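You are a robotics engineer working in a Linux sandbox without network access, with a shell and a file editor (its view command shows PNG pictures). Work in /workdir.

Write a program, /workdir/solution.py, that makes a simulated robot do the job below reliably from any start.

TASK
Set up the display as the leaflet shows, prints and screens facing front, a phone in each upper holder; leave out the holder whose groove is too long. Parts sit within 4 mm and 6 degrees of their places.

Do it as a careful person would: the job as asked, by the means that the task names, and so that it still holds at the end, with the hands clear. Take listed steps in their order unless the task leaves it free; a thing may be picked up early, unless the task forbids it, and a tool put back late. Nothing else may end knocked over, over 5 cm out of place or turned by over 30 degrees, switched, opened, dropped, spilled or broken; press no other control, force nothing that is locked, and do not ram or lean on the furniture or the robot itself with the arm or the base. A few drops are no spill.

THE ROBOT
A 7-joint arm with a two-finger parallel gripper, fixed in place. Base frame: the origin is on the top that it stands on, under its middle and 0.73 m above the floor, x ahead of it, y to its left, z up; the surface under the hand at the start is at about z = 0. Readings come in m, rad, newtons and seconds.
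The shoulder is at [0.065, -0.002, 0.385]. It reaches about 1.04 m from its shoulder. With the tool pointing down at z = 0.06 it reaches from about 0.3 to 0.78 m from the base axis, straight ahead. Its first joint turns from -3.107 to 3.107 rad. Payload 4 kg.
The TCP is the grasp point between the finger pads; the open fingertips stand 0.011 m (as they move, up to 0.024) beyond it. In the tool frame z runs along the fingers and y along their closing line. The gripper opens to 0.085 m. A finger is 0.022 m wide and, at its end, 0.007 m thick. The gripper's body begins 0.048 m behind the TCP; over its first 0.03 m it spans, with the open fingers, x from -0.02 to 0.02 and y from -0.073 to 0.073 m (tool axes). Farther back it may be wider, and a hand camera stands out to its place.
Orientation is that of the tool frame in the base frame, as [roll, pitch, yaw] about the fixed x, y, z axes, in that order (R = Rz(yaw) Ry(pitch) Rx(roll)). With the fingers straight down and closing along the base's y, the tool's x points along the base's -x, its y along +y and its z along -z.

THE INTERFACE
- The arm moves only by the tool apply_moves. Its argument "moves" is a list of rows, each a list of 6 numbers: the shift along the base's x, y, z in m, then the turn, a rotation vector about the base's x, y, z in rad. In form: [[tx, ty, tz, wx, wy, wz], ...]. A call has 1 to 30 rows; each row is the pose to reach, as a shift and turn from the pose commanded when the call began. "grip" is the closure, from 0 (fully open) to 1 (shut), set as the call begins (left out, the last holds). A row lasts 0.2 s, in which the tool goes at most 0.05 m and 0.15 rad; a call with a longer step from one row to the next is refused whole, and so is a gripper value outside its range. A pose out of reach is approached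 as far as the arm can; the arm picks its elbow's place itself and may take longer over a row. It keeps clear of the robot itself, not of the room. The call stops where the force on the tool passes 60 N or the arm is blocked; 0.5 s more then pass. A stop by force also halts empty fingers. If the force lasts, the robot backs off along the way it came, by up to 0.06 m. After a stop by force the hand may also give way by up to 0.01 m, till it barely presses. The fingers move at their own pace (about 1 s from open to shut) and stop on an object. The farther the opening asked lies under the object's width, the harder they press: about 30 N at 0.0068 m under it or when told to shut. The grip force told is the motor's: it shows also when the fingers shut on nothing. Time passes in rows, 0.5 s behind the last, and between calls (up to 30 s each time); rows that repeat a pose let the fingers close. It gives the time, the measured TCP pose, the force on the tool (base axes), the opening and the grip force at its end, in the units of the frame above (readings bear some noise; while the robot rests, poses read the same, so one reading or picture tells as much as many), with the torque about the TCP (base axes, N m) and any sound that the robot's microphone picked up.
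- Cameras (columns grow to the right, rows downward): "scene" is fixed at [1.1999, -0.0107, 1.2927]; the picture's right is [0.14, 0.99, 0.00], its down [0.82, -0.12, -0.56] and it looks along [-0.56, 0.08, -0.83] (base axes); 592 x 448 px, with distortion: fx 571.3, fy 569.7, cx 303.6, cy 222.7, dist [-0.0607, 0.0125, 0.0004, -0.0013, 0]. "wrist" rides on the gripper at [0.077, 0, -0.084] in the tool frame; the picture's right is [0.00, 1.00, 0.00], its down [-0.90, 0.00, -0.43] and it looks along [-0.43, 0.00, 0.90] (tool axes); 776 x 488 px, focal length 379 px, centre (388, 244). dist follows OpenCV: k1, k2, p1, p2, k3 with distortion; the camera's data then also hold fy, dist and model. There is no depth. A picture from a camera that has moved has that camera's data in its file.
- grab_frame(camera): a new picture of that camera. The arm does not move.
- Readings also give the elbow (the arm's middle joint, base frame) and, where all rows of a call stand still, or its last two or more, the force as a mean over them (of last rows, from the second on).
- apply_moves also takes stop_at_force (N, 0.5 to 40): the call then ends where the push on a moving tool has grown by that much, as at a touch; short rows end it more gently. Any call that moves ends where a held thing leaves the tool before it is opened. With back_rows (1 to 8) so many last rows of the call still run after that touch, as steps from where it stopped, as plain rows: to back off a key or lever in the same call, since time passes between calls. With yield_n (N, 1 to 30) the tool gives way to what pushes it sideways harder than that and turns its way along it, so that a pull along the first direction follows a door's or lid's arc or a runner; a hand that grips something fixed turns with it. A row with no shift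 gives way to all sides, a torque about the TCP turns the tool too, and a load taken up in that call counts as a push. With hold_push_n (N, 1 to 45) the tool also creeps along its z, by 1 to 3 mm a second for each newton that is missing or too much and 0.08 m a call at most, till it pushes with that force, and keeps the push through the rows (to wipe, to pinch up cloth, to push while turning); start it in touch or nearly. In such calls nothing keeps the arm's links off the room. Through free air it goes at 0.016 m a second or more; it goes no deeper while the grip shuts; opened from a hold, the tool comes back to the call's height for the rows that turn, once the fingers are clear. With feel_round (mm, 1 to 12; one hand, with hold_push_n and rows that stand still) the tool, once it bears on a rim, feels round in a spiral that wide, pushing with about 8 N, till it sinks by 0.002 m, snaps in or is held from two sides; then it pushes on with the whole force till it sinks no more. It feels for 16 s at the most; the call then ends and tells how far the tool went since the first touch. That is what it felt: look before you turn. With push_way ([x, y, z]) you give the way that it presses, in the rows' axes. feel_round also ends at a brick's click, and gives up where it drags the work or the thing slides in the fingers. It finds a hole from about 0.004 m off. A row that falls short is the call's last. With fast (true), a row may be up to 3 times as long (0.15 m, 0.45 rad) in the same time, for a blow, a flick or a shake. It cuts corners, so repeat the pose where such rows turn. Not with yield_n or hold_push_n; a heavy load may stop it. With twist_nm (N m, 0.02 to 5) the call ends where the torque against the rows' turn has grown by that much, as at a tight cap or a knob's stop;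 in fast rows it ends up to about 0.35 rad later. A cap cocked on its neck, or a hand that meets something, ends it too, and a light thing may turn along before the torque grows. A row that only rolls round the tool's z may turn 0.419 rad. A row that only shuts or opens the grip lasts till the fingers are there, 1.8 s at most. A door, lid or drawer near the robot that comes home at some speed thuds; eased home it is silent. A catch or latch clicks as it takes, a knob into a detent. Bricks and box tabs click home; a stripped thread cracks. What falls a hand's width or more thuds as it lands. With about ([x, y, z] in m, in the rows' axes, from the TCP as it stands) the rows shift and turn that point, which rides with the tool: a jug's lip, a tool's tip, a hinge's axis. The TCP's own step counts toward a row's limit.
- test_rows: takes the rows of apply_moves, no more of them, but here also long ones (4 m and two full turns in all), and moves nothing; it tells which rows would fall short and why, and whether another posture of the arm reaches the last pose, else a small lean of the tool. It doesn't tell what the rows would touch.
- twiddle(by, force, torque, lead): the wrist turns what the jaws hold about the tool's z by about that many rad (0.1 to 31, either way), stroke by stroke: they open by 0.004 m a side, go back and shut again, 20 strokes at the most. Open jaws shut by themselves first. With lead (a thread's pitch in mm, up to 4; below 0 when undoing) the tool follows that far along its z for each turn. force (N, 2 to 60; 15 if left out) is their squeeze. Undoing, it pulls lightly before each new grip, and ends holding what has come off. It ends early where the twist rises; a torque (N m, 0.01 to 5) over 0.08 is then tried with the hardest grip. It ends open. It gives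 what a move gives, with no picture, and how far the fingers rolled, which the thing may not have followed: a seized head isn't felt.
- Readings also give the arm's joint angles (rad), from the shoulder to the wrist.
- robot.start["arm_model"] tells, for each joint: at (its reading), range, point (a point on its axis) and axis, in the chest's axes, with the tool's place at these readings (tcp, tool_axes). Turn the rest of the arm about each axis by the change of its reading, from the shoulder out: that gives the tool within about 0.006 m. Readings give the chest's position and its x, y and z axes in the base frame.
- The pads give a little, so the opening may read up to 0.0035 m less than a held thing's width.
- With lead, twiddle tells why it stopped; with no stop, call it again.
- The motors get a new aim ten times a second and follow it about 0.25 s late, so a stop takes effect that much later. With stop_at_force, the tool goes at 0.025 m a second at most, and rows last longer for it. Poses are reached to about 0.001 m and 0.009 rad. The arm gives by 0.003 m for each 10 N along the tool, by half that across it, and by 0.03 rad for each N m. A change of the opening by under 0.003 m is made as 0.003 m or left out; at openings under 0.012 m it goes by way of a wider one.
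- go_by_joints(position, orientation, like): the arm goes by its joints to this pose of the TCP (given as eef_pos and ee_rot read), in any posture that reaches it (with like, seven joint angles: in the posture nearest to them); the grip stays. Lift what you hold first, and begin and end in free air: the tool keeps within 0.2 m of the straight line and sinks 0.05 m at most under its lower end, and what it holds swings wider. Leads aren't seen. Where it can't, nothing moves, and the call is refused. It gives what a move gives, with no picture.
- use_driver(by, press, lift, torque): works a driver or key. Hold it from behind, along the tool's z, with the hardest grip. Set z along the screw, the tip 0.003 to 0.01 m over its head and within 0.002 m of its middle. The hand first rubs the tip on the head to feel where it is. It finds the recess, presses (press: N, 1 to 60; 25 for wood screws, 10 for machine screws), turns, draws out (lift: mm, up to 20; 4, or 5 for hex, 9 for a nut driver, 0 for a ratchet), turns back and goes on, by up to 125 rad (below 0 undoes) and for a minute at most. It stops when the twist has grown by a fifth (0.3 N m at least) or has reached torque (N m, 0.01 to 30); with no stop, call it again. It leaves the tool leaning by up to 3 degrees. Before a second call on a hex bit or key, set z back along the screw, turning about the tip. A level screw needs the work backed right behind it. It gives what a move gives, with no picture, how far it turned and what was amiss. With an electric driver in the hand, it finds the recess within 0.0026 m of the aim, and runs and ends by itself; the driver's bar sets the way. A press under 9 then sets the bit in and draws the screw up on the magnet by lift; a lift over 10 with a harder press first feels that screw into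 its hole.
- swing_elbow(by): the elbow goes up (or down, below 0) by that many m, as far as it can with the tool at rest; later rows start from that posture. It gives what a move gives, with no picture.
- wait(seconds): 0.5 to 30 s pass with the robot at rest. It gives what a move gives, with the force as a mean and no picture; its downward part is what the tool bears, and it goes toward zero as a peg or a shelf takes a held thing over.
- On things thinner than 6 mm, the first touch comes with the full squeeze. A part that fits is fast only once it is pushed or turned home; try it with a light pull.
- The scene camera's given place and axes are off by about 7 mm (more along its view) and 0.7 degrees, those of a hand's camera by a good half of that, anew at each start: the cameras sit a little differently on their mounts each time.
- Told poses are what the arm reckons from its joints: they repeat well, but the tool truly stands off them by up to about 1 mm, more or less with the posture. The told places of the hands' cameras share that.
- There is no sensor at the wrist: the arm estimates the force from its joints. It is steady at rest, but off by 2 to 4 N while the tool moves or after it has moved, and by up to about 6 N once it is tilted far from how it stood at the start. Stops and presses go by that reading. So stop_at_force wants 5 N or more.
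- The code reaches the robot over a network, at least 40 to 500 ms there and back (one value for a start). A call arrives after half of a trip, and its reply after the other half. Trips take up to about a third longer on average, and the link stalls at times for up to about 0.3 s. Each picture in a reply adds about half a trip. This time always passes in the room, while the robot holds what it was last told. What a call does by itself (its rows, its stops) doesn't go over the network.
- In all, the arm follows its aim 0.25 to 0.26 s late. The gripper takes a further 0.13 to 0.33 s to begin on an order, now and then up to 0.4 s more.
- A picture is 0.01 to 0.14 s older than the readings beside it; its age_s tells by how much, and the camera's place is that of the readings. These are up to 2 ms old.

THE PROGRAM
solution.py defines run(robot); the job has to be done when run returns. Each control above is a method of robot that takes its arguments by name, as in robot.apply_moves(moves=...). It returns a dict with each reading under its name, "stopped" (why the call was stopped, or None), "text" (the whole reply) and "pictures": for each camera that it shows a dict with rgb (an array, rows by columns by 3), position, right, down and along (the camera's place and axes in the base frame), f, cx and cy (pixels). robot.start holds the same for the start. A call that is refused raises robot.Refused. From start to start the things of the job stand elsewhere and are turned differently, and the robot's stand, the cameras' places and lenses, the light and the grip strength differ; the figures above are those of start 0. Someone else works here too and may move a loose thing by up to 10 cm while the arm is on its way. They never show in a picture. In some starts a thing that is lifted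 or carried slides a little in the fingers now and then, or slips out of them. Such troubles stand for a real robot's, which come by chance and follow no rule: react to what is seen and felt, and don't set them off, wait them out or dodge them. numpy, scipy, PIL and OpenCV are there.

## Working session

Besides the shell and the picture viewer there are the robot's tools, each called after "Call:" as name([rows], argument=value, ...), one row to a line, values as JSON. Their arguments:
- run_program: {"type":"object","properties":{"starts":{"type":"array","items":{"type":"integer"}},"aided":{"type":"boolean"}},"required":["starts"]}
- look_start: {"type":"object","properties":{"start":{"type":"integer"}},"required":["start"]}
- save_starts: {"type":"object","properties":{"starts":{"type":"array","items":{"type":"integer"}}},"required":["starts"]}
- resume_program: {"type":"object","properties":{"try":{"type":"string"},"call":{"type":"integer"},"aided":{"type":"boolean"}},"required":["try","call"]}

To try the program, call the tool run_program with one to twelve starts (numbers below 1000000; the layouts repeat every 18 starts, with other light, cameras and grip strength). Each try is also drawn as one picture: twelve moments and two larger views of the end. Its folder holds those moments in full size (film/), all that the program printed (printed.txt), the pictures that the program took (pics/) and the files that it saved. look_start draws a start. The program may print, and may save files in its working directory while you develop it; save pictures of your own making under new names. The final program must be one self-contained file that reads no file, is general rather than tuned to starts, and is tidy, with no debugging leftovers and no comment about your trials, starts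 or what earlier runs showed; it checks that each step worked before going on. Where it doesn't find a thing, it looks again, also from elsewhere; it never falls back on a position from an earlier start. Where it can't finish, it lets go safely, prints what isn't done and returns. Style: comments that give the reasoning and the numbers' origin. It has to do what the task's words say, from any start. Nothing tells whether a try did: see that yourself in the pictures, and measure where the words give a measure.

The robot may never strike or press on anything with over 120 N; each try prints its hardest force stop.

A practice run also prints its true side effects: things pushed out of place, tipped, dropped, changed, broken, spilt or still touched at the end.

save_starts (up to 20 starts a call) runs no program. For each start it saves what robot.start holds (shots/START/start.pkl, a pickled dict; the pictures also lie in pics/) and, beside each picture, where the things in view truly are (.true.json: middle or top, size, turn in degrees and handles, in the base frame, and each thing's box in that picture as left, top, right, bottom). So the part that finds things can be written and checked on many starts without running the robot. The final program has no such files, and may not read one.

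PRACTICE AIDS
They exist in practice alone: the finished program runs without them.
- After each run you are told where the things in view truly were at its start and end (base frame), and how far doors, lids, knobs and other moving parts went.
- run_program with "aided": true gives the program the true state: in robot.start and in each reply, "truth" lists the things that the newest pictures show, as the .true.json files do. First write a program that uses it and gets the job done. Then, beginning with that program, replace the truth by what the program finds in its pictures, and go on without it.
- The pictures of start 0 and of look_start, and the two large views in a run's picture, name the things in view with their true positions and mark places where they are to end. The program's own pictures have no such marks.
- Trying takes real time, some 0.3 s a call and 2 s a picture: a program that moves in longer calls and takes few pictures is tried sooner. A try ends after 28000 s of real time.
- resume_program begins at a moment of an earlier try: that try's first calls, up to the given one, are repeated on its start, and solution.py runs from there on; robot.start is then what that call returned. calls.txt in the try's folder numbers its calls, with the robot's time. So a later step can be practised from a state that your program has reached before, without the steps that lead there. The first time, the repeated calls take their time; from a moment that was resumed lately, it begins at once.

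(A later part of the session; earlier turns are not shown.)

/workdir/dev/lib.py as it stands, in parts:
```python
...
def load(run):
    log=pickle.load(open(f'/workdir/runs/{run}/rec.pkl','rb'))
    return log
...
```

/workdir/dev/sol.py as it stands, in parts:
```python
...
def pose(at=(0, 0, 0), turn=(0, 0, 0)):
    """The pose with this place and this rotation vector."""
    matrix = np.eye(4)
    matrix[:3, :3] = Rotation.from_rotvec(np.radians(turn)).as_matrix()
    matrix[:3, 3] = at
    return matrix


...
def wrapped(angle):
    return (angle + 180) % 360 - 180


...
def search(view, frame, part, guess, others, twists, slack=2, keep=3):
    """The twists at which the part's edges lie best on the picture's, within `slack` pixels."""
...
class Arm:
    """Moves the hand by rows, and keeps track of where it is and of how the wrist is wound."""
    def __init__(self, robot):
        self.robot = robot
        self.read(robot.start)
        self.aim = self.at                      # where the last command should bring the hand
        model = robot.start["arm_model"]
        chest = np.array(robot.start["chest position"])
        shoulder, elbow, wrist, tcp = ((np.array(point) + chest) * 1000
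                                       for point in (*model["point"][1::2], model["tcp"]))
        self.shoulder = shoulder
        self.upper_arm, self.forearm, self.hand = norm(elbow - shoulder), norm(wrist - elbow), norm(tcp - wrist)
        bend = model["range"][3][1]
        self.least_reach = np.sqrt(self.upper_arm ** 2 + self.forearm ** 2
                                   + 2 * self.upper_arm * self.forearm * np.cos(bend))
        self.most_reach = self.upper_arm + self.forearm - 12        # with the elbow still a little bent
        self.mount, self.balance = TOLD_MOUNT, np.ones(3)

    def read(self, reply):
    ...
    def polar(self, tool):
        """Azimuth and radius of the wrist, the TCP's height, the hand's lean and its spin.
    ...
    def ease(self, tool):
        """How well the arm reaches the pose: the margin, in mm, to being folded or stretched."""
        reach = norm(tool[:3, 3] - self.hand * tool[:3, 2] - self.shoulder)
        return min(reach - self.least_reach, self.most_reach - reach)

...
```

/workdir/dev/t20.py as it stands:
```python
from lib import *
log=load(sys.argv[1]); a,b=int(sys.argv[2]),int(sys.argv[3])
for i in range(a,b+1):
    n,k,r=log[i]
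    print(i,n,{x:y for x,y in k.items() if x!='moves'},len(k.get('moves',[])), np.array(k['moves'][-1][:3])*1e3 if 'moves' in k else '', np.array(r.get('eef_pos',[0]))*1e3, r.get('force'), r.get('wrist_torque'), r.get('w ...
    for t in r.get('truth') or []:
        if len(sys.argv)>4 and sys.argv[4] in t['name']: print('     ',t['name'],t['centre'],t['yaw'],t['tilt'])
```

```bash
cd /workdir/dev; python3 t20.py 034_start53 221 232 "purple phone" | cut -c1-420; python3 - <<'E'
import glob,re
rows=[]
for f in sorted(glob.glob('/workdir/runs/0[23]*/notes.txt')):
    g=None
    for l in open(f):
        if ' grasp ' in l: g=l.strip()
        if ' down ' in l and g and 'holder' in g:
            m=re.findall(r'\[([^\]]*)\]',l)
            lean=g.split()[-1]; head=g.split()[-2]
            rows.append((float(lean),float(head),f.split('/')[-2],g.split()[2],m[0],m[1],m[2]))
for r in sorted(rows):
    z=float(r[5].split()[2])
    if r[0]>20 or z>0.9: print(r)
import numpy as np
z=np.array([float(r[5].split()[2]) for r in rows]); print(len(z),np.percentile(z,[1,10,50,90,95,99]))
E
```

```text
221 apply_moves {'stop_at_force': 16} 8 [ -0.16  -0.12 -30.17] [220.5 -30.5 158.7] [-2.0, -1.2, 1.5] [0.2, -0.57, 0.3] 0.074 494.5 
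      purple phone holder [0.22, -0.039, 0.153] 0.0 0
222 apply_moves {} 3 [0. 0. 0.] [220.5 -30.4 158.7] [-1.9, -1.1, 1.5] [0.18, -0.56, 0.3] 0.074 496.0 
      purple phone holder [0.22, -0.039, 0.153] 0.0 0
223 grab_frame {'camera': 'wrist'} 0  [0.] None None None None 
      purple phone holder [0.22, -0.039, 0.153] 0.0 0
224 apply_moves {} 2 [ -1.97  -1.98 -22.28] [220.6 -30.2 147.7] [-1.1, -0.2, 0.7] [0.15, -0.4, 0.19] 0.074 497.9 
      purple phone holder [0.22, -0.039, 0.142] 0.0 0
225 apply_moves {} 3 [0. 0. 0.] [220.6 -30.2 147.7] [-1.0, -0.3, 0.6] [0.14, -0.39, 0.19] 0.074 499.4 
      purple phone holder [0.22, -0.039, 0.142] 0.0 0
226 apply_moves {'stop_at_force': 8} 15 [ -2.07  -2.28 -22.28] [220.1 -30.3 132.1] [-1.9, 1.1, 1.7] [-0.09, -0.65, 0.37] 0.074 503.0 stopped in row 13: the force on the tool changed by as much as was asked; the commanded pose now lies on the row's line, as far along as the tool got
      purple phone holder [0.22, -0.039, 0.126] -1.0 3
227 apply_moves {} 3 [0. 0. 0.] [220.  -30.5 132.1] [-1.9, 1.0, 1.5] [-0.1, -0.63, 0.35] 0.074 504.5 
      purple phone holder [0.22, -0.039, 0.126] -1.0 3
228 apply_moves {'grip': 0.07058823529411762} 1 [0. 0. 0.] [220.  -30.5 132.1] [-2.2, 0.5, 1.1] [-0.05, -0.59, 0.35] 0.0792 506.5 
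      purple phone holder [0.22, -0.039, 0.126] -1.0 3
229 apply_moves {} 1 [0. 0. 0.] [220.  -30.5 132.1] [-2.2, 0.6, 1.2] [-0.05, -0.59, 0.35] 0.0792 507.5 
      purple phone holder [0.22, -0.039, 0.126] -1.0 3
230 apply_moves {} 7 [ 2.49 32.17 38.19] [222.7   1.5 169.9] [-1.1, -1.4, -0.3] [0.0, -0.49, 0.12] 0.0792 509.8 
      purple phone holder [0.22, -0.039, 0.126] -1.0 3
231 grab_frame {'camera': 'wrist'} 0  [0.] None None None None 
      purple phone holder [0.22, -0.039, 0.126] -1.0 3
232 apply_moves {'grip': 0.18823529411764706} 26 [102.69  74.71   0.  ] [324.9  76.  170.4] [-0.4, -1.1, 0.9] [0.14, -0.27, -0.13] 0.0692 517.4 
      purple phone holder [0.22, -0.039, 0.126] -1.0 3
(0.0, -90.0, '033_start41', 'red', '0.00 0.00 0.00', '0.45 -0.53 1.07', '-0.33 -0.06 -0.03')
(0.0, -90.0, '033_start45', 'red', '0.00 0.00 0.00', '-0.09 0.27 0.92', '0.03 0.06 0.17')
(0.0, -90.0, '033_start53', 'red', '0.00 0.00 0.00', '0.46 0.48 1.11', '-0.10 -0.07 -0.02')
(0.0, -90.0, '034_start21', 'purple', '0.00 0.00 0.00', '-0.48 -0.34 0.95', '-0.00 0.07 -0.04')
(0.0, -90.0, '034_start51', 'red', '0.00 0.00 0.00', '0.12 0.11 1.35', '-0.09 0.15 -0.05')
(20.38, 1.45, '028_start23', 'purple', '0.00 0.00 0.00', '0.34 -0.18 0.83', '0.12 -0.26 0.22')
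(20.38, 1.45, '030_start33', 'purple', '0.00 0.00 0.00', '0.22 -0.34 0.83', '0.13 -0.03 0.32')
(20.38, 1.45, '033_start41', 'purple', '0.00 0.00 0.00', '0.42 -0.14 2.13', '0.06 0.15 -0.02')
(20.38, 1.45, '033_start51', 'purple', '0.00 0.00 0.00', '0.09 -0.31 0.81', '-0.07 -0.00 0.03')
(20.38, 178.55, '030_start33', 'yellow', '0.00 0.00 0.00', '-0.01 -0.21 -0.53', '-0.00 0.18 0.08')
(20.38, 178.55, '033_start51', 'yellow', '0.00 0.00 0.00', '0.21 0.28 -0.21', '0.27 0.02 -0.26')
(25.3, 1.86, '034_start51', 'purple', '0.00 0.00 0.00', '-0.41 0.12 0.80', '-0.05 0.12 0.27')
(30.24, -177.69, '026_start22', 'purple', '0.00 0.00 0.00', '-0.24 -0.10 -0.09', '0.00 0.20 0.22')
(40.17, -176.65, '026_start27', 'purple', '0.00 0.00 0.00', '0.12 0.12 0.18', '0.04 0.22 -0.06')
(40.17, -176.65, '026_start35', 'purple', '0.00 0.00 0.00', '-0.09 0.11 0.06', '-0.03 -0.00 -0.15')
(40.17, -176.65, '033_start45', 'purple', '0.00 0.00 0.00', '-0.12 0.43 -0.13', '0.16 0.16 -0.18')
(40.17, -176.65, '033_start53', 'purple', '0.00 0.00 0.00', '1.39 -1.62 -0.87', '0.33 0.58 -0.50')
(40.17, -176.65, '034_start53', 'purple', '0.00 0.00 0.00', '1.80 -1.32 1.75', '0.27 0.40 -0.22')
96 [-0.8765 -0.59    0.02    0.82    0.98    1.769 ]
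```

```bash
cd /workdir/dev; python3 - <<'E'
from lib import *
log=load('034_start53')
for i in (216,218,219,221,222,224,225,226,227):
    n,k,r=log[i]
    print(i,n,len(k.get('moves',[])), np.round(np.array(k['moves'])[[0,-1]]*1e3,1) if 'moves' in k else '')
    print('   ',r.get('text','')[:900].replace('\n',' | '))
E
```

```text
216 apply_moves 7 [[ 0.   0.   7.1  0.   0.   0. ]
 [ 0.1  0.  50.   0.   0.  -0. ]]
    clock: 482.9 | eef_pos: [0.4209, 0.183, 0.0886] | ee_rot: [3.047, -0.693, -1.501] | force: [-0.9, -0.5, -1.2] | wrist_torque: [-0.07, -0.54, -0.01] | width: 0.074 | grip_force: 26.8 | joint angles: [0.829, 1.058, 0.068, 1.517, 0.412, 1.159, -2.597] | elbow: [0.3121, 0.2669, 0.5911] | joints allow a turn about the tool's z of: [1.745, -6.283] | chest position: [-0.0001, 0.0002, 0.3847] | chest axes: [[1.0, 0.0, 0.0], [0.0, 1.0, 0.0], [0.0, 0.0, 1.0]]
218 apply_moves 26 [[  -0.    -0.    23.1   -0.     0.     0. ]
 [-202.4 -214.9  125.2    0.6   -5.9   -5. ]]
    clock: 490.5 | eef_pos: [0.2182, -0.0315, 0.2136] | ee_rot: [3.056, -0.698, -1.513] | force: [0.0, 0.1, 0.9] | wrist_torque: [0.09, -0.44, 0.16] | width: 0.074 | grip_force: 27.2 | joint angles: [0.84, 0.468, 0.099, 2.512, 0.593, 0.805, -2.84] | elbow: [0.191, 0.138, 0.76] | joints allow a turn about the tool's z of: [0.698, -6.283] | chest position: [-0.0001, 0.0002, 0.3847] | chest axes: [[1.0, 0.0, 0.0], [0.0, 1.0, 0.0], [0.0, 0.0, 1.0]]
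219 apply_moves 3 [[  0.   0. -20.   0.   0.   0.]
 [  0.   0. -40.   0.  -0.   0.]]
    clock: 492.0 | eef_pos: [0.2192, -0.0315, 0.1737] | ee_rot: [3.054, -0.698, -1.513] | force: [-1.3, -1.2, 1.2] | wrist_torque: [0.28, -0.45, 0.1] | width: 0.074 | grip_force: 27.3 | joint angles: [0.763, 0.632, 0.003, 2.529, 0.747, 0.688, -3.056] | elbow: [0.243, 0.168, 0.725] | joints allow a turn about the tool's z of: [0.0, -6.283] | chest position: [-0.0001, 0.0002, 0.3847] | chest axes: [[1.0, 0.0, 0.0], [0.0, 1.0, 0.0], [0.0, 0.0, 1.0]]
221 apply_moves 8 [[ -0.   -0.   -3.8   0.5  -0.3   0. ]
 [ -0.2  -0.1 -30.2   3.8  -2.4   0.4]]
    clock: 494.5 | eef_pos: [0.2205, -0.0305, 0.1587] | ee_rot: [3.054, -0.698, -1.513] | force: [-2.0, -1.2, 1.5] | wrist_torque: [0.2, -0.57, 0.3] | width: 0.074 | grip_force: 27.2 | joint angles: [0.822, 0.693, 0.084, 2.531, 0.757, 0.607, -3.063] | elbow: [0.2471, 0.193, 0.7079] | out of reach, approached as far as the arm can: row 5 (row 5: joint 4, 7 at its end (1 is at the shoulder); short by 0.005 m and 0.0 rad) | joints allow a turn about the tool's z of: [0.175, -6.283] | chest position: [-0.0001, 0.0002, 0.3847] | chest axes: [[1.0, 0.0, 0.0], [0.0, 1.0, 0.0], [0.0, 0.0, 1.0]]
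222 apply_moves 3 [[ 0.  0.  0.  0.  0. -0.]
 [ 0.  0.  0.  0.  0. -0.]]
    clock: 496.0 | eef_pos: [0.2205, -0.0304, 0.1587] | ee_rot: [3.056, -0.697, -1.513] | force: [-1.9, -1.1, 1.5] | mean force: [-1.91, -1.12, 1.46] | wrist_torque: [0.18, -0.56, 0.3] | width: 0.074 | grip_force: 27.0 | joint angles: [0.822, 0.691, 0.084, 2.531, 0.757, 0.607, -3.063] | elbow: [0.247, 0.1932, 0.709] | joints allow a turn about the tool's z of: [0.175, -6.283] | chest position: [-0.0001, 0.0002, 0.3847] | chest axes: [[1.0, 0.0, 0.0], [0.0, 1.0, 0.0], [0.0, 0.0, 1.0]]
224 apply_moves 2 [[ -2.   -2.  -22.3   8.   -4.6   3.8]
 [ -2.   -2.  -22.3   8.   -4.6   3.8]]
    clock: 497.9 | eef_pos: [0.2206, -0.0302, 0.1477] | ee_rot: [3.056, -0.697, -1.513] | force: [-1.1, -0.2, 0.7] | wrist_torque: [0.15, -0.4, 0.19] | width: 0.074 | grip_force: 27.0 | joint angles: [0.86, 0.74, 0.136, 2.532, 0.766, 0.548, -3.07] | elbow: [0.2492, 0.2121, 0.6949] | out of reach, approached as far as the arm can: row 1 (row 1: joint 4, 7 at its end (1 is at the shoulder); short by 0.012 m and 0.017 rad) | joints allow a turn about the tool's z of: [0.175, -6.283] | chest position: [-0.0001, 0.0002, 0.3847] | chest axes: [[1.0, 0.0, 0.0], [0.0, 1.0, 0.0], [0.0, 0.0, 1.0]]
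225 apply_moves 3 [[ 0.  0.  0.  0. -0.  0.]
 [ 0.  0.  0.  0. -0.  0.]]
    clock: 499.4 | eef_pos: [0.2206, -0.0302, 0.1477] | ee_rot: [3.056, -0.697, -1.513] | force: [-1.0, -0.3, 0.6] | mean force: [-1.1, -0.31, 0.67] | wrist_torque: [0.14, -0.39, 0.19] | width: 0.074 | grip_force: 27.5 | joint angles: [0.86, 0.738, 0.136, 2.532, 0.766, 0.548, -3.07] | elbow: [0.2492, 0.2121, 0.6949] | joints allow a turn about the tool's z of: [0.175, -6.283] | chest position: [-0.0001, 0.0002, 0.3847] | chest axes: [[1.0, 0.0, 0.0], [0.0, 1.0, 0.0], [0.0, 0.0, 1.0]]
226 apply_moves 15 [[ -0.1  -0.2  -1.5   0.5  -0.2   0.2]
 [ -2.1  -2.3 -22.3   6.9  -3.1   2.5]]
    clock: 503.0 | eef_pos: [0.2201, -0.0303, 0.1321] | ee_rot: [3.054, -0.697, -1.512] | force: [-1.9, 1.1, 1.7] | wrist_torque: [-0.09, -0.65, 0.37] | width: 0.074 | grip_force: 27.5 | joint angles: [0.911, 0.806, 0.204, 2.534, 0.77, 0.463, -3.074] | elbow: [0.251, 0.2371, 0.6748] | joints allow a turn about the tool's z of: [0.175, -6.283] | chest position: [-0.0001, 0.0002, 0.3847] | chest axes: [[1.0, 0.0, 0.0], [0.0, 1.0, 0.0], [0.0, 0.0, 1.0]] | stopped in row 13: the force on the tool changed by as much as was asked; the commanded pose now lies on the row's line, as far along as the tool got
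227 apply_moves 3 [[0. 0. 0. 0. 0. 0.]
 [0. 0. 0. 0. 0. 0.]]
    clock: 504.5 | eef_pos: [0.22, -0.0305, 0.1321] | ee_rot: [3.054, -0.697, -1.513] | force: [-1.9, 1.0, 1.5] | mean force: [-1.87, 1.05, 1.55] | wrist_torque: [-0.1, -0.63, 0.35] | width: 0.074 | grip_force: 27.1 | joint angles: [0.909, 0.806, 0.204, 2.534, 0.77, 0.463, -3.074] | elbow: [0.251, 0.2371, 0.6748] | joints allow a turn about the tool's z of: [0.175, -6.283] | chest position: [-0.0001, 0.0002, 0.3847] | chest axes: [[1.0, 0.0, 0.0], [0.0, 1.0, 0.0], [0.0, 0.0, 1.0]]
```

```bash
cd /workdir/dev; cat lib.py | head -50; python3 - <<'E'
from lib import *
import glob,re,collections
log=load('034_start53')
print(np.round(log[0][2]['arm_model']['range'],3))
for d in sorted(glob.glob('/workdir/runs/0[23]*_start*')):
    name=d.split('/')[-1]
    if name<'026': continue
    try: log=load(name)
    except Exception as e: continue
    out=[]
    for i,(n,k,r) in enumerate(log):
        t=r.get('text','')
        m=re.search(r'out of reach[^|\n]*',t)
        if m: out.append((i,re.sub(r'out of reach, approached as far as the arm can: ','',m.group(0)).replace('(1 is at the shoulder)','')[:110], np.round(r['eef_pos'],3).tolist()))
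    q=np.array([r['joint angles'] for n,k,r in log if 'joint angles' in r])
    print(name,len(log),'q4max',q[:,3].max(),'q7',q[:,6].min(),q[:,6].max())
    for o in out: print('    ',o)
E
```

```text
import pickle, sys, time, json, glob
sys.path.insert(0,'/workdir/dev')
from sol import *
import sol
np.set_printoptions(suppress=True,precision=2,linewidth=200)
def load(run):
    log=pickle.load(open(f'/workdir/runs/{run}/rec.pkl','rb'))
    return log
def pic(p): return dict(p,rgb=cv2.imdecode(p['rgb'],1))
def views_of(log,mount=TOLD_MOUNT,balance=(1,1,1)):
    out=[];w=85
    for i,(n,kw,r) in enumerate(log):
        if 'width' in r: w=r['width']*1000
        if n=='grab_frame' and 'wrist' in r.get('pictures',{}):
            v=View(pic(r["pictures"]["wrist"]),w,mount,balance); v.index=i; v.raw=pic(r['pictures']['wrist'])['rgb']; v.truth=r.get('truth'); out.append(v)
    return out
def truekit(s):
    import cam
    o,K=cam.kit(s); M=np.eye(4); M[:3,:3]=K; M[:3,3]=o*1000; return M
def draw(view,items,scale=2,img=None):
    im=cv2.resize(view.raw[:,:,::-1].copy(),None,fx=scale,fy=scale,interpolation=cv2.INTER_CUBIC) if img is None else img
    for shape,where,col in items:
        if len(shape.edges):
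            px=edge_samples(view,shape,where).pixels
            for p in px: cv2.circle(im,tuple(np.round(((p+.5)*scale-.5)*16).astype(int)),12,col,-1,cv2.LINE_AA,4)
        else:
            for c in shape.corners:
                h=cv2.convexHull(np.round(((view.project(put(where,c))+.5)*scale-.5)*16).astype(np.int32))
                cv2.polylines(im,[h],True,col,1,cv2.LINE_AA,4)
    return im
def crop(im,c,w,h,scale=1):
    x=int(np.clip(c[0]*scale-w/2,0,max(0,im.shape[1]-w)));y=int(np.clip(c[1]*scale-h/2,0,max(0,im.shape[0]-h)))
    o=im[y:y+h,x:x+w]
    return cv2.copyMakeBorder(o,0,h-o.shape[0],0,w-o.shape[1],cv2.BORDER_CONSTANT)
def sheet(ims,cols,out='/tmp/a.png'):
    ims=list(ims)
    while len(ims)%cols: ims.append(ims[0]*0)
    cv2.imwrite(out,np.vstack([np.hstack(ims[i:i+cols]) for i in range(0,len(ims),cols)]))
[[-3.05  3.05]
 [-2.2   2.2 ]
 [-3.05  3.05]
 [ 0.04  2.53]
 [-3.05  3.05]
 [-2.04  2.04]
 [-3.05  3.05]]
026_start12 535 q4max 2.48 q7 -2.52 2.424
026_start15 271 q4max 2.475 q7 -2.534 2.574
026_start22 376 q4max 2.513 q7 -2.683 1.939
026_start23 272 q4max 2.482 q7 -2.513 1.143
026_start27 548 q4max 2.522 q7 -3.058 2.201
026_start35 670 q4max 2.532 q7 -2.693 2.241
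027_start12 845 q4max 2.347 q7 -2.524 2.426
028_start12 348 q4max 2.445 q7 -2.524 2.424
028_start19 334 q4max 2.494 q7 -2.313 1.751
028_start23 394 q4max 2.513 q7 -2.522 1.131
028_start24 383 q4max 2.45 q7 -2.58 2.534
028_start26 408 q4max 2.47 q7 -2.583 2.499
028_start33 85 q4max 2.461 q7 -2.466 2.424
029_start20 142 q4max 2.332 q7 -2.452 1.316
029_start33 148 q4max 2.505 q7 -2.471 2.424
030_start20 424 q4max 2.482 q7 -2.452 1.316
030_start33 420 q4max 2.482 q7 -2.466 2.424
031_start20 44 q4max 2.206 q7 -2.452 1.312
032_start20 75 q4max 2.21 q7 -2.452 1.363
033_start37 347 q4max 2.492 q7 -2.379 2.073
033_start41 347 q4max 2.532 q7 -2.55 2.51
033_start45 351 q4max 2.519 q7 -3.06 1.724
033_start50 386 q4max 2.499 q7 -2.218 1.721
033_start51 455 q4max 2.485 q7 -2.419 1.641
033_start53 540 q4max 2.534 q7 -3.068 1.81
     (201, 'row 1 (row 1: joint 4, 7 at its end ; short by 0.008 m and 0.017 rad)', [0.221, -0.031, 0.145])
034_start21 452 q4max 2.48 q7 -2.354 2.384
034_start51 416 q4max 2.487 q7 -2.419 2.793
034_start53 640 q4max 2.534 q7 -3.074 1.787
     (221, 'row 5 (row 5: joint 4, 7 at its end ; short by 0.005 m and 0.0 rad)', [0.22, -0.03, 0.159])
     (224, 'row 1 (row 1: joint 4, 7 at its end ; short by 0.012 m and 0.017 rad)', [0.221, -0.03, 0.148])
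```

```bash
cd /workdir/dev; cat events.py; for r in $(ls ../runs | grep -E '^0(2[6-9]|3)[0-9]*_start'); do python3 events.py $r 2>/dev/null | grep -E "==|MOVED" | awk '/==/{print} /MOVED/{ if ($(NF-1)>130) print }'; done 2>&1 | head -80
```

```text
"""events.py runs...: what the truth shows: things that moved on their own, slid or fell"""
from lib import *
for run in sys.argv[1:]:
    log=load(run); known=[]; tool=None; print('==',run,len(log))
    for i,(n,k,r) in enumerate(log):
        if 'ee_rot' in r:
            tool=np.eye(4); tool[:3,:3]=Rotation.from_euler('xyz',r['ee_rot']).as_matrix(); tool[:3,3]=np.array(r['eef_pos'])*1e3; gf=r['grip_force']; w=r['width']*1e3
        for t in r.get('truth') or []:
            p=np.array(t['centre'])*1e3; c=[o for o in known if o['name']==t['name'] and o['i']<i]
            if t['name'] in ('display riser','dummy phone') and sum(o['name']==t['name'] for o in known)<2 and (not c or norm(c[0]['p']-p)>20) : c=[]
            rel=put(inv(tool),p); held=gf>10 and norm(rel)<90
            if not c: known.append(dict(name=t['name'],p=p,yaw=t['yaw'],tilt=t['tilt'],i=i,rel=rel,gf=gf,near=norm(rel))); continue
            o=min(c,key=lambda o:min(norm(o['p']-p),norm(o['rel']-rel) if o['gf']>10 and o['near']<90 else 1e9))
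            moved=norm(o['p']-p)>2.5 or abs(wrapped(o['yaw']-t['yaw']))>2.5 or abs(o['tilt']-t['tilt'])>2.5
            if moved:
                if o['gf']>10 and o['near']<90:
                    if norm(rel-o['rel'])>2.2: print(' ',i,'IN HAND',t['name'],(rel-o['rel']).round(1),'w',round(w,1),'z',p[2],'tilt',o['tilt'],t['tilt'])
                else: print(' ',i,'MOVED',t['name'],o['p'],o['yaw'],o['tilt'],'->',p,t['yaw'],t['tilt'],'hand at',round(o['near']),round(norm(rel)))
            o.update(p=p,yaw=t['yaw'],tilt=t['tilt'],i=i,rel=rel,gf=gf,near=norm(rel))
== 026_start12 535
== 026_start15 271
== 026_start22 376
== 026_start23 272
== 026_start27 548
== 026_start35 670
== 027_start12 845
  626 MOVED dummy phone [-23. 372.  85.] 135.0 0 -> [ 69. 385.  44.] -56.0 100 hand at 151 168
  627 MOVED dummy phone [ 69. 385.  44.] -56.0 100 -> [ 66. 391.  29.] -53.0 99 hand at 168 183
  627 MOVED red phone holder [ 45. 472.  32.] -37.0 0 -> [ 34. 487.  32.] -59.0 0 hand at 236 248
== 028_start12 348
== 028_start19 334
== 028_start23 394
== 028_start24 383
== 028_start26 408
  171 MOVED purple phone holder [216. 231. 125.] 45.0 0 -> [211. 226. 125.] 46.0 0 hand at 197 204
== 028_start33 85
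== 029_start20 142
== 029_start33 148
== 030_start20 424
== 030_start33 420
== 031_start20 44
== 032_start20 75
== 033_start37 347
== 033_start41 347
== 033_start45 351
== 033_start50 386
== 033_start51 455
== 033_start53 540
== 034_start21 452
== 034_start51 416
== 034_start53 640
  68 MOVED display shelf [ 312. -493.   29.] 180.0 0 -> [ 265. -493.   29.] -180.0 0 hand at 272 97
```

```bash
cd /workdir/dev; cat offplan.py; cat build.py; cat verdict.py; cat sol.py | head -20
```

```text
from lib import *
class R:
    def __init__(s,st): s.start=st
def make(s):
    st=pickle.load(open(f'/workdir/shots/{s}/start.pkl','rb')); job=Job(R(st)); K=truekit(s)@pose((0,0,12))
    T={t['name']:t for f in ('scene','wrist') for t in json.load(open(f'/workdir/shots/{s}/pics/000_{f}.true.json'))['things']}
    pl=job.plinth=job.add('plinth',PLINTH,K); b=job.board=job.add('board',BOARD,K@pose((0,-20,0))); job.add('room',ROOM,np.eye(4),pl)
    risers=[job.add('riser',RISER,pose((x,y,0)),b) for x,y in RISER_RACKS]; sign=job.add('sign',SIGN,pose((*SIGN_RACK,0)),b)
    tiles={c:job.add(c+' tile',TILE,pose((x,y,0)),b) for c,(x,y) in zip(('white','red','yellow','purple'),TILE_RACKS)}
    phones=[job.add('phone',PHONE,pose((x,y,0)),b) for x,y in PHONE_RACKS]
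    nom={'yellow':(210,-18),'red':(390,-18),'white':(210,-128),'purple':(300,-128),'long yellow':(390,-124)}
    def W(n,dy,d):
        if n not in T: return K@d
        t=T[n]; return pose((t['centre'][0]*1e3,t['centre'][1]*1e3,12),(0,0,t['yaw']+dy))
    H={c:job.add(c+' holder',LONG_HOLDER if 'long' in c else HOLDER,W(c+' phone holder',90,pose((*nom[c],0))),colour=c.split()[-1]) for c in nom}
    shelf=job.add('shelf',SHELF,W('display shelf',0,pose((-368,-20,0),(0,0,90))))
    low,high=18,12; foot=low-RISER_DEPTH
    steps=[Step(r,pl,pose((sd*RISER_X,RISER_Y,foot)),RISER_DEPTH) for r,sd in zip(risers[::-1],(1,-1))]
    steps+=[Step(shelf,pl,pose((0,RISER_Y,foot+78)),11),Step(sign,shelf,pose((0,0,34-SIGN_DEPTH)),SIGN_DEPTH)]
    places=[("yellow",shelf,-85,12,-46,high),("purple",shelf,85,12,-46,high),("white",pl,-60,-50,-108,low),("red",pl,60,-50,-108,low)]
    steps+=[Step(H[c],b_,pose((x,y,t-3)),3) for c,b_,x,y,_,t in places]+[Step(tiles[c],b_,pose((x,y,t-8)),8) for c,b_,x,_,y,t in places]
    steps+=[Step(p,H[c],PHONE_RELEASE,22) for p,c in zip(phones,('yellow','purple'))]
    return job,steps
def desc(g):
    z=g.tool[:3,2]; c=put(g.tool,(0,0,fingertip(g.width)))
    return f'w{g.width} y{c[1]:.0f} h{heading_of(g.tool):.0f} f{np.degrees(np.arcsin(z[1])):.0f} r{-np.degrees(np.arcsin(z[0])):.0f}'
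if __name__=='__main__':
  for s in map(int,sys.argv[1:]):
    job,steps=make(s); out=[]
    robot=Obstacles(job.parts[:1]); way=next(w for w in range(45) if robot.gap(SHELF,job.plinth.where@pose((0,-w,0))@steps[2].place)>4)
    if way: job.plinth.where=job.plinth.where@pose((0,-way-3,0))
    for st in steps:
        goal=st.base.where@st.place
        if st.part.glaze:
            g,c=job.choose_grasp(st.part,st.part.where,goal); t=''
            if c>10:
                def sd(w): st.part.stands_at(w); 
                job.take=job.lift=lambda *a:None; job.set_down=sd; c0=c; job.restage(st.part,goal,c); g,c=job.choose_grasp(st.part,st.part.where,goal)
                if c!=c0: t=f'R{c0:.0f}>'
            x=put(g.tool,(0,0,fingertip(g.width)))[0]-np.degrees(np.arcsin(g.tool[0,2]))/6 if g else 0
            out.append(f'{st.part.colour[0]} {t}{c:.1f} {desc(g) if g else None}'+(f' x{x:.0f}' if g and g.width>70 else ''))
        st.part.base=st.base; st.part.place=st.place
    print(s,' | '.join(out),flush=True)
import sys,glob,re
src=''.join(open(f).read() for f in sorted(glob.glob('/workdir/dev/src/*.py')))
dbg=src+'\n\n'+open('/workdir/dev/note.py').read()
open('/workdir/dev/sol.py','w').write(dbg)
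if sys.argv[1:]:
    src=dbg
    for f in sys.argv[1:]: src+='\n\n'+open('/workdir/dev/'+f).read()
else:
    src=''.join(l for l in src.splitlines(True) if '#DBG' not in l)
open('/workdir/solution.py','w').write(src.rstrip()+'\n')
"""verdict.py runs...: the last truth seen of each thing, relative to the plinth; and the run's notable notes"""
from lib import *
import re,os
WANT=[('display riser',135,63.5,61.5),('display riser',-135,63.5,61.5),('display shelf',0,63.5,112),('green sign',0,63.5,165),
 ('yellow phone holder',-85,75.5,125),('purple phone holder',85,75.5,125),('white phone holder',-60,-50,47.5),('red phone holder',60,-50,47.5),
 ('yellow name tile',-85,17.5,114),('purple name tile',85,17.5,114),('white name tile',-60,-108,37),('red name tile',60,-108,37),('dummy phone',-85,90,179),('dummy phone',85,90,179)]
for run in sys.argv[1:]:
    log=load(run); seen=[t for n,k,r in log for t in r.get('truth') or []]
    pl=[t for t in seen if t['name']=='display plinth'][-1]; K=inv(pose((*np.array(pl['centre'][:2])*1e3,0),(0,0,pl['yaw'])))
    out=[]
    for name,x,y,z in WANT:
        c=[(t,put(K,np.array(t['centre'])*1e3)-(x,y,z)) for t in seen if t['name']==name]
        c=[e for e in c if name not in('display riser','dummy phone') or norm(e[1])<60]
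        if not c: out.append(f'{name} MISSING'); continue
        t,d=c[-1]; yaw=(t['yaw']-pl['yaw']+45)%90-45; tilt=t['tilt']-(20 if 'dummy' in name else 0)
        if norm(d)>2.4 or abs(yaw)>2 or abs(tilt)>2: out.append(f'{name} {d.round(1)} yaw {yaw:.0f} tilt {t["tilt"]}')
    print('==',run,len(log),'; '.join(out) or 'all within 2.4 mm / 2 deg')
    for l in open(f'/workdir/runs/{run}/notes.txt'):
        if re.search('TROUBLE|STOP|SOUND|REFUSED|LOW EL',l): print('   ',l.strip()[:150])
"""Sets up the phone-holder display in the order of its leaflet.

    risers -> shelf -> sign -> upper holders -> lower holders -> name tiles -> phones

Every part is found by fitting its drawing (edges or outline) to pictures of the hand's
camera. The slots leave half a millimetre a side, no more than the arm scatters, so a part
is measured in the fingers together with its slot, and is then felt into place.

Lengths are in mm and angles in degrees, except in the calls to the robot. A pose is a
4 x 4 matrix. Each part's frame lies in the middle of its underside, with x to the right,
y to the back and z up as the part stands in the finished display.
"""
from collections import namedtuple
from itertools import permutations, product

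import cv2
import numpy as np
from numpy.linalg import inv, norm
from scipy.spatial.transform import Rotation
```

```bash
cd /workdir/dev; awk '$1>=150 && $1<=185' ../runs/028_start26/notes.txt | cut -c1-170; python3 t20.py 028_start26 166 173 "purple phone" | cut -c1-250; python3 t20.py 033_start53 64 72 "shelf" | cut -c1-200
```

```text
151 down [0.00 0.00 0.00] [-0.26 0.04 0.68] [-0.18 0.12 -0.11] [1.10 -1.50 0.50]
155 fit shelf [0.01 0.28 -0.22 0.01 0.01 0.02] 0.92 239
155 fit purple holder [-0.16 0.16 0.05 0.00 0.00 0.17] 0.99 154
155 rests purple holder [-0.16 0.16 0.05 0.00 0.00 0.17] [0.24 0.17]
155 grasp white holder 1.37 [0.00 10.0 25.5] -90.00 0.00
158 fit white holder [-0.39 -0.39 0.06 0.08 0.13 0.16] 1.00 156
162 gripped 59.50 [0.20 -1.30 1.00] [-0.17 0.30 -0.28 0.16 -0.05 0.31]
164 held white holder [0.30 -0.23 0.38 0.01 -0.17 -0.13] 0.86 198
167 held white holder [-0.05 0.04 0.08 -0.05 -0.17 -0.11] 0.83 198
169 held white holder [-0.04 0.03 -0.06 -0.06 -0.12 -0.07] 0.82 198
169 fit plinth [-0.85 -0.44 0.38 0.00 0.03 0.05] 0.91 394
172 down [0.00 0.00 0.00] [0.20 -0.21 -0.20] [0.12 0.15 0.06] [0.80 -0.20 2.20]
176 fit plinth [0.17 0.03 0.06 -0.01 0.02 0.01] 0.97 242
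176 fit white holder [-0.15 -0.79 -0.13 -0.00 0.00 0.04] 0.94 154
176 rests white holder [-0.15 -0.79 -0.13 -0.00 0.00 0.04] [0.81 0.04]
176 grasp red holder 1.37 [0.00 10.0 25.5] -90.00 0.00
179 fit red holder [-0.34 -0.74 -0.10 0.12 0.25 0.63] 0.97 155
183 gripped 59.20 [1.30 -0.70 0.60] [-0.60 -0.04 -0.09 -0.11 -0.06 -0.08]
185 held red holder [0.59 0.11 -0.10 -0.08 -0.14 0.02] 0.67 164
166 apply_moves {} 2 [  0.     0.   -18.75] [400.3 208.8  95.5] [0.0, -2.3, 0.8] [0.34, 0.0, -0.05] 0.0595 330.5 
      purple phone holder [0.216, 0.231, 0.125] 45.0 0
167 grab_frame {'camera': 'wrist'} 0  [0.] None None None None 
      purple phone holder [0.216, 0.231, 0.125] 45.0 0
168 apply_moves {'stop_at_force': 16} 8 [ -0.05   0.07 -29.84] [400.2 208.7  65.9] [0.9, -1.6, 0.6] [0.15, 0.13, 0.03] 0.0595 333.0 
      purple phone holder [0.216, 0.231, 0.125] 45.0 0
169 grab_frame {'camera': 'wrist'} 0  [0.] None None None None 
      purple phone holder [0.216, 0.231, 0.125] 45.0 0
170 apply_moves {} 2 [ 0.9  -0.07 -6.74] [400.6 208.8  59. ] [0.0, -0.8, 1.2] [0.05, -0.05, 0.08] 0.0595 334.6 
      purple phone holder [0.216, 0.231, 0.125] 45.0 0
171 apply_moves {'stop_at_force': 8} 8 [  0.   0. -11.] [401.1 209.2  52.9] [0.5, -0.5, 2.8] [0.07, 0.12, 0.01] 0.0595 337.0 stopped in row 8: the force on the tool changed by as much as was asked; the commanded pose now lies on the row's line, as fa
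      purple phone holder [0.211, 0.226, 0.125] 46.0 0
172 apply_moves {} 3 [0. 0. 0.] [401.1 209.1  52.9] [0.8, -0.2, 2.2] [0.07, 0.12, 0.01] 0.0595 338.2 
      purple phone holder [0.211, 0.226, 0.125] 46.0 0
173 apply_moves {'grip': 0.23529411764705888} 1 [0. 0. 0.] [401.1 209.1  52.8] [0.6, -0.4, 1.7] [0.03, 0.1, 0.03] 0.0649 339.5 
      purple phone holder [0.211, 0.226, 0.125] 46.0 0
64 apply_moves {'grip': 0.8} 1 [0. 0. 0.] [ 229.  -259.6   91.2] [1.2, -1.0, 1.1] [0.22, 0.2, 0.02] 0.0172 167.0 
      display shelf [0.312, -0.493, 0.029] 180.0 0
65 apply_moves {} 1 [0. 0. 0.] [ 229.  -259.6   91.2] [1.2, -0.9, 1.1] [0.2, 0.19, 0.03] 0.0172 168.1 
      display shelf [0.312, -0.493, 0.029] 180.0 0
66 apply_moves {} 7 [ 0.15  0.18 50.  ] [ 230.  -259.1  140.8] [1.4, 0.0, -1.6] [0.06, 0.22, -0.03] 0.0172 170.4 
      display shelf [0.312, -0.493, 0.029] 180.0 0
67 grab_frame {'camera': 'wrist'} 0  [0.] None None None None 
      display shelf [0.312, -0.493, 0.029] 180.0 0
68 apply_moves {'grip': 0.5647058823529412} 20 [ 101.78 -234.21  -40.82] [ 330.7 -492.9   99.8] [0.1, 0.0, 1.3] [0.01, 0.02, 0.08] 0.0372 176.0 
      display shelf [0.312, -0.493, 0.029] 180.0 0
69 grab_frame {'camera': 'wrist'} 0  [0.] None None None None 
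      display shelf [0.312, -0.493, 0.029] 180.0 0
70 apply_moves {} 1 [-3.15 -0.4  -9.45] [ 327.8 -493.8   90.9] [0.6, -0.5, 0.2] [0.19, 0.03, -0.02] 0.0372 177.8 
      display shelf [0.312, -0.493, 0.029] 180.0 0
71 apply_moves {'stop_at_force': 8} 11 [-10.51   0.16 -38.77] [ 317.1 -493.6   52. ] [1.7, -1.2, 0.6] [0.11, 0.24, -0.2] 0.0372 181.1 
      display shelf [0.312, -0.493, 0.029] 180.0 0
72 apply_moves {'grip': 0.7647058823529411} 1 [0. 0. 0.] [ 317.3 -493.3   52.3] [1.5, -1.1, 0.7] [0.0, 0.07, -0.21] 0.028 183.3 
      display shelf [0.312, -0.493, 0.029] 180.0 0
```

```bash
cd /workdir/dev; python3 - <<'E'
from lib import *
log=load('028_start26')
last={}
for i,(n,k,r) in enumerate(log):
    for t in r.get('truth') or []:
        if t['name'] in('purple phone holder','display shelf','display plinth','yellow phone holder') and i>140:
            key=(tuple(t['centre']),t['yaw'],t['tilt'])
            if last.get(t['name'])!=key: print(i,n,t['name'],key, r.get('eef_pos')); last[t['name']]=key
E
grep -n "purple holder\|TROUBLE" ../runs/028_start26/notes.txt | cut -c1-150; ls ../runs/028_start26; cat ../runs/028_start26/printed.txt | head -20
```

```text
141 apply_moves display shelf ((0.284, 0.179, 0.112), 135.0, 0) [0.194, 0.5116, 0.0385]
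141 apply_moves yellow phone holder ((0.337, 0.109, 0.125), 45.0, 0) [0.194, 0.5116, 0.0385]
141 apply_moves purple phone holder ((0.209, 0.527, 0.033), 45.0, 0) [0.194, 0.5116, 0.0385]
142 apply_moves purple phone holder ((0.209, 0.527, 0.084), 45.0, 0) [0.1941, 0.5114, 0.0894]
143 grab_frame purple phone holder ((0.209, 0.527, 0.083), 45.0, 0) None
144 apply_moves purple phone holder ((0.22, 0.247, 0.267), 45.0, 0) [0.2048, 0.2318, 0.2728]
144 apply_moves display plinth ((0.33, 0.224, 0.021), 135.0, 0) [0.2048, 0.2318, 0.2728]
145 apply_moves purple phone holder ((0.215, 0.232, 0.167), 45.0, 0) [0.2004, 0.217, 0.1724]
147 apply_moves purple phone holder ((0.216, 0.232, 0.138), 45.0, 1) [0.2009, 0.217, 0.1432]
149 apply_moves purple phone holder ((0.216, 0.23, 0.13), 45.0, 1) [0.2017, 0.2151, 0.1358]
150 apply_moves purple phone holder ((0.216, 0.23, 0.125), 45.0, 1) [0.2012, 0.2153, 0.1304]
151 apply_moves display shelf ((0.285, 0.179, 0.112), 135.0, 0) [0.2013, 0.2153, 0.1304]
152 apply_moves purple phone holder ((0.216, 0.231, 0.125), 45.0, 0) [0.2013, 0.2152, 0.1303]
171 apply_moves display shelf ((0.285, 0.18, 0.112), 135.0, 0) [0.4011, 0.2092, 0.0529]
171 apply_moves yellow phone holder ((0.338, 0.11, 0.125), 45.0, 0) [0.4011, 0.2092, 0.0529]
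171 apply_moves purple phone holder ((0.211, 0.226, 0.125), 46.0, 0) [0.4011, 0.2092, 0.0529]
211 apply_moves purple phone holder ((0.212, 0.226, 0.125), 46.0, 0) [0.3777, 0.1517, 0.1355]
212 apply_moves purple phone holder ((0.211, 0.226, 0.125), 46.0, 0) [0.3779, 0.1514, 0.1355]
231 apply_moves purple phone holder ((0.212, 0.226, 0.125), 46.0, 0) [0.2577, 0.2715, 0.1361]
270 apply_moves purple phone holder ((0.212, 0.227, 0.125), 46.0, 0) [0.365, 0.343, 0.0658]
289 apply_moves purple phone holder ((0.211, 0.227, 0.125), 46.0, 0) [0.1982, 0.2128, 0.1335]
290 apply_moves purple phone holder ((0.212, 0.227, 0.125), 46.0, 0) [0.1982, 0.2128, 0.1335]
291 apply_moves display shelf ((0.286, 0.18, 0.112), 135.0, 0) [0.2014, 0.2152, 0.1333]
291 apply_moves purple phone holder ((0.215, 0.229, 0.125), 45.0, 2) [0.2014, 0.2152, 0.1333]
292 apply_moves purple phone holder ((0.215, 0.229, 0.125), 45.0, 0) [0.2015, 0.2154, 0.1333]
300 apply_moves display shelf ((0.285, 0.18, 0.112), 135.0, 0) [0.2008, 0.2148, 0.1311]
302 apply_moves purple phone holder ((0.217, 0.231, 0.125), 45.0, 0) [0.2028, 0.2159, 0.1312]
327 apply_moves display shelf ((0.286, 0.18, 0.112), 135.0, 0) [0.3268, 0.0977, 0.2381]
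329 apply_moves yellow phone holder ((0.337, 0.109, 0.125), 45.0, 0) [0.3179, 0.0891, 0.2356]
351 apply_moves purple phone holder ((0.216, 0.23, 0.125), 45.0, 0) [0.1955, 0.2099, 0.2346]
366 apply_moves display shelf ((0.285, 0.18, 0.112), 135.0, 0) [0.313, 0.0861, 0.2349]
368 apply_moves display shelf ((0.286, 0.18, 0.112), 135.0, 0) [0.3145, 0.0856, 0.2346]
368 apply_moves yellow phone holder ((0.338, 0.109, 0.124), 46.0, 0) [0.3145, 0.0856, 0.2346]
368 apply_moves purple phone holder ((0.216, 0.23, 0.125), 46.0, 0) [0.3145, 0.0856, 0.2346]
369 apply_moves yellow phone holder ((0.338, 0.109, 0.125), 46.0, 0) [0.3143, 0.0857, 0.2346]
377 apply_moves yellow phone holder ((0.338, 0.11, 0.125), 46.0, 0) [0.3146, 0.0882, 0.2397]
379 apply_moves display shelf ((0.285, 0.181, 0.112), 135.0, 0) [0.314, 0.0905, 0.2397]
379 apply_moves yellow phone holder ((0.337, 0.11, 0.125), 45.0, 0) [0.314, 0.0905, 0.2397]
379 apply_moves purple phone holder ((0.215, 0.23, 0.125), 46.0, 0) [0.314, 0.0905, 0.2397]
380 apply_moves display shelf ((0.286, 0.18, 0.112), 135.0, 0) [0.314, 0.0904, 0.2397]
396 apply_moves yellow phone holder ((0.338, 0.11, 0.125), 45.0, 0) [0.3141, 0.0871, 0.2345]
84:134 grasp purple holder 1.27 [0.00 20.0 26.5] -90.00 0.00
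85:137 fit purple holder [-0.79 -0.75 0.05 0.09 0.07 0.08] 1.00 156
87:143 held purple holder [0.55 -0.10 -0.67 0.02 -0.20 -0.37] 0.89 212
88:146 held purple holder [0.24 -0.00 -0.21 -0.16 -0.26 -0.05] 0.90 212
89:148 held purple holder [0.03 0.01 -0.28 -0.04 -0.24 -0.05] 0.91 212
93:155 fit purple holder [-0.16 0.16 0.05 0.00 0.00 0.17] 0.99 154
94:155 rests purple holder [-0.16 0.16 0.05 0.00 0.00 0.17] [0.24 0.17]
169:283 fit purple holder [0.67 6.62 1.99 2.13 0.25 0.75] 0.76 231
170:283 rests purple holder [0.67 6.62 1.99 2.13 0.25 0.75] [6.23 2.28]
183:283 grasp purple holder 0.30 [0.00 20.0 26.5] -90.00 0.00
184:286 fit purple holder [-1.53 -0.48 -0.20 -0.13 -0.06 -0.35] 0.95 156
188:295 fit purple holder [-0.11 2.66 0.07 0.00 0.00 -0.08] 0.95 154
189:295 rests purple holder [-0.11 2.66 0.07 0.00 0.00 -0.08] [2.67 0.08]
190:295 grasp purple holder 1.67 [0.00 20.0 26.5] -90.00 0.00
191:297 fit purple holder [-0.18 0.30 0.33 0.04 0.09 0.11] 0.96 155
195:306 fit purple holder [-0.37 0.65 0.05 0.00 0.00 0.12] 0.96 155
196:306 rests purple holder [-0.37 0.65 0.05 0.00 0.00 0.12] [0.75 0.12]
204:312 fit purple holder [-0.64 0.44 0.09 0.01 -0.00 -0.54] 0.74 182
205:312 rests purple holder [-0.64 0.44 0.09 0.01 -0.00 -0.54] [0.78 0.54]
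247:361 fit purple holder [-1.33 0.93 0.01 -0.00 -0.00 0.59] 0.71 87
248:361 rests purple holder [-1.33 0.93 0.01 -0.00 -0.00 0.59] [1.62 0.59]
286:389 fit purple holder [-0.21 1.61 0.01 -0.00 -0.00 0.55] 0.70 88
287:389 rests purple holder [-0.21 1.61 0.01 -0.00 -0.00 0.55] [1.63 0.55]
318:406 fit purple holder [-0.30 2.14 0.00 -0.00 -0.00 0.95] 0.80 84
319:406 rests purple holder [-0.30 2.14 0.00 -0.00 -0.00 0.95] [2.16 0.95]
calls.txt
film
film.png
notes.txt
pics
printed.txt
rec.pkl
solution.py
The display is set up.
```

```bash
cd /workdir/dev; cat > t29.py <<'E'
from lib import *
class R:
    def __init__(s,st): s.start=st
def roll(arm,tool):
    azimuth,radius=arm.polar(tool)[:2]
    local=pose(turn=(0,0,-azimuth))@tool
    height=(tool[:3,3]-arm.hand*tool[:3,2]-arm.shoulder)[2]
    reach=np.hypot(radius,height)
    slope=np.arctan2(height,radius)-np.arccos(np.clip((reach**2+arm.forearm**2-arm.upper_arm**2)/(2*reach*arm.forearm),-1,1))
    axis=np.cross((np.cos(slope),0,np.sin(slope)),local[:3,2]); s=norm(axis)
    axis*=np.sign(axis[1])
    return np.degrees(np.arctan2(axis@local[:3,0],-axis@local[:3,1])), np.degrees(np.arcsin(s))
for run in sys.argv[1:]:
    log=load(run); arm=Arm(R(log[0][2])); rows=[]
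    for i,(n,k,r) in enumerate(log):
        if 'joint angles' in r:
            arm.read(r); q=arm.joints; sp=arm.polar(arm.at)[5]; ro,s=roll(arm,arm.at)
            rows.append((i,q[6],sp,ro,s,q[4],q[5],q[2],q[3],arm.ease(arm.at)))
    rows=np.array(rows)
    print(run,'q7-spin',np.percentile(wrapped(rows[:,1]-rows[:,2]),[0,5,50,95,100]),'q7-roll',np.percentile(wrapped(rows[:,1]-rows[:,3]),[0,5,50,95,100]))
    last=-9
    for r in rows:
        if (abs(r[1])>155 or r[8]>144) and r[0]-last>4: print('   ',r); last=r[0]
E
python3 t29.py 034_start53 033_start45 026_start35 026_start27 034_start51 033_start41 026_start22
```

```text
034_start53 q7-spin [-46.3  -31.39  -3.48   4.99  13.51] q7-roll [-76.99 -28.1   -3.09   2.4   59.13]
    [ 218.   -162.72 -133.   -165.32   48.17   33.98   46.12    5.67  143.93   11.34]
    [ 224.   -175.9  -132.78  178.88   35.77   43.89   31.4     7.79  145.07    5.34]
    [ 229.   -176.13 -132.77  174.36   33.43   44.12   26.53   11.69  145.19    5.67]
033_start45 q7-spin [-90.86 -46.57 -13.22   8.71  14.93] q7-roll [-132.72  -39.17  -12.02   13.87   60.95]
    [ 158.   -175.33 -134.24 -172.68   41.07   41.02   41.31   -2.41  143.7    11.94]
    [ 163.   -173.78 -134.51  177.9    34.89   40.11   29.39   10.2   144.21   10.56]
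026_start35 q7-spin [-30.41 -20.1    0.1   24.96  38.51] q7-roll [-53.52 -20.28   2.05  20.68  85.81]
    [ 138.   -152.12 -135.3  -173.52   40.64   24.18   32.37   25.21  144.21    9.64]
    [ 143.   -154.3  -135.69  175.85   33.63   23.78   22.69   25.1   145.07    5.26]
026_start27 q7-spin [-92.53 -36.44  -0.11  19.26  28.88] q7-roll [-121.5   -31.47    2.08   11.95   79.6 ]
    [ 157.   -175.1  -135.35 -164.71   49.51   39.3    54.89  -20.63  141.58   18.5 ]
    [ 162.   -173.32 -135.83  176.36   34.02   39.42   28.19   11.52  144.39    7.73]
    [ 167.   -155.39 -140.21 -171.18   43.57   21.31   37.59   19.42  139.8    35.1 ]
034_start51 q7-spin [-66.07 -27.04  13.63  37.87  51.83] q7-roll [-109.26  -19.88    5.06   34.71   49.2 ]
    [195.   160.03 135.03 148.46  31.26 -22.92  33.69  14.9  139.57  29.  ]
033_start41 q7-spin [-63.93 -46.98  -9.64  15.83  27.87] q7-roll [-72.93 -40.32 -11.27   3.1   80.32]
    [123.   -37.7  -48.18 -29.17  15.76  -9.68  15.13  -4.81 144.1    4.11]
    [182.   -11.4   -8.43  -5.02  11.61   4.18 -12.49   2.18 144.1    9.08]
    [187.   -11.17  -7.94  -7.15  15.65   4.53 -16.5    1.89 144.5    6.51]
026_start22 q7-spin [-34.93 -25.47  -7.1   24.57  35.58] q7-roll [-63.22 -26.12  -3.78  11.77  85.16]
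```

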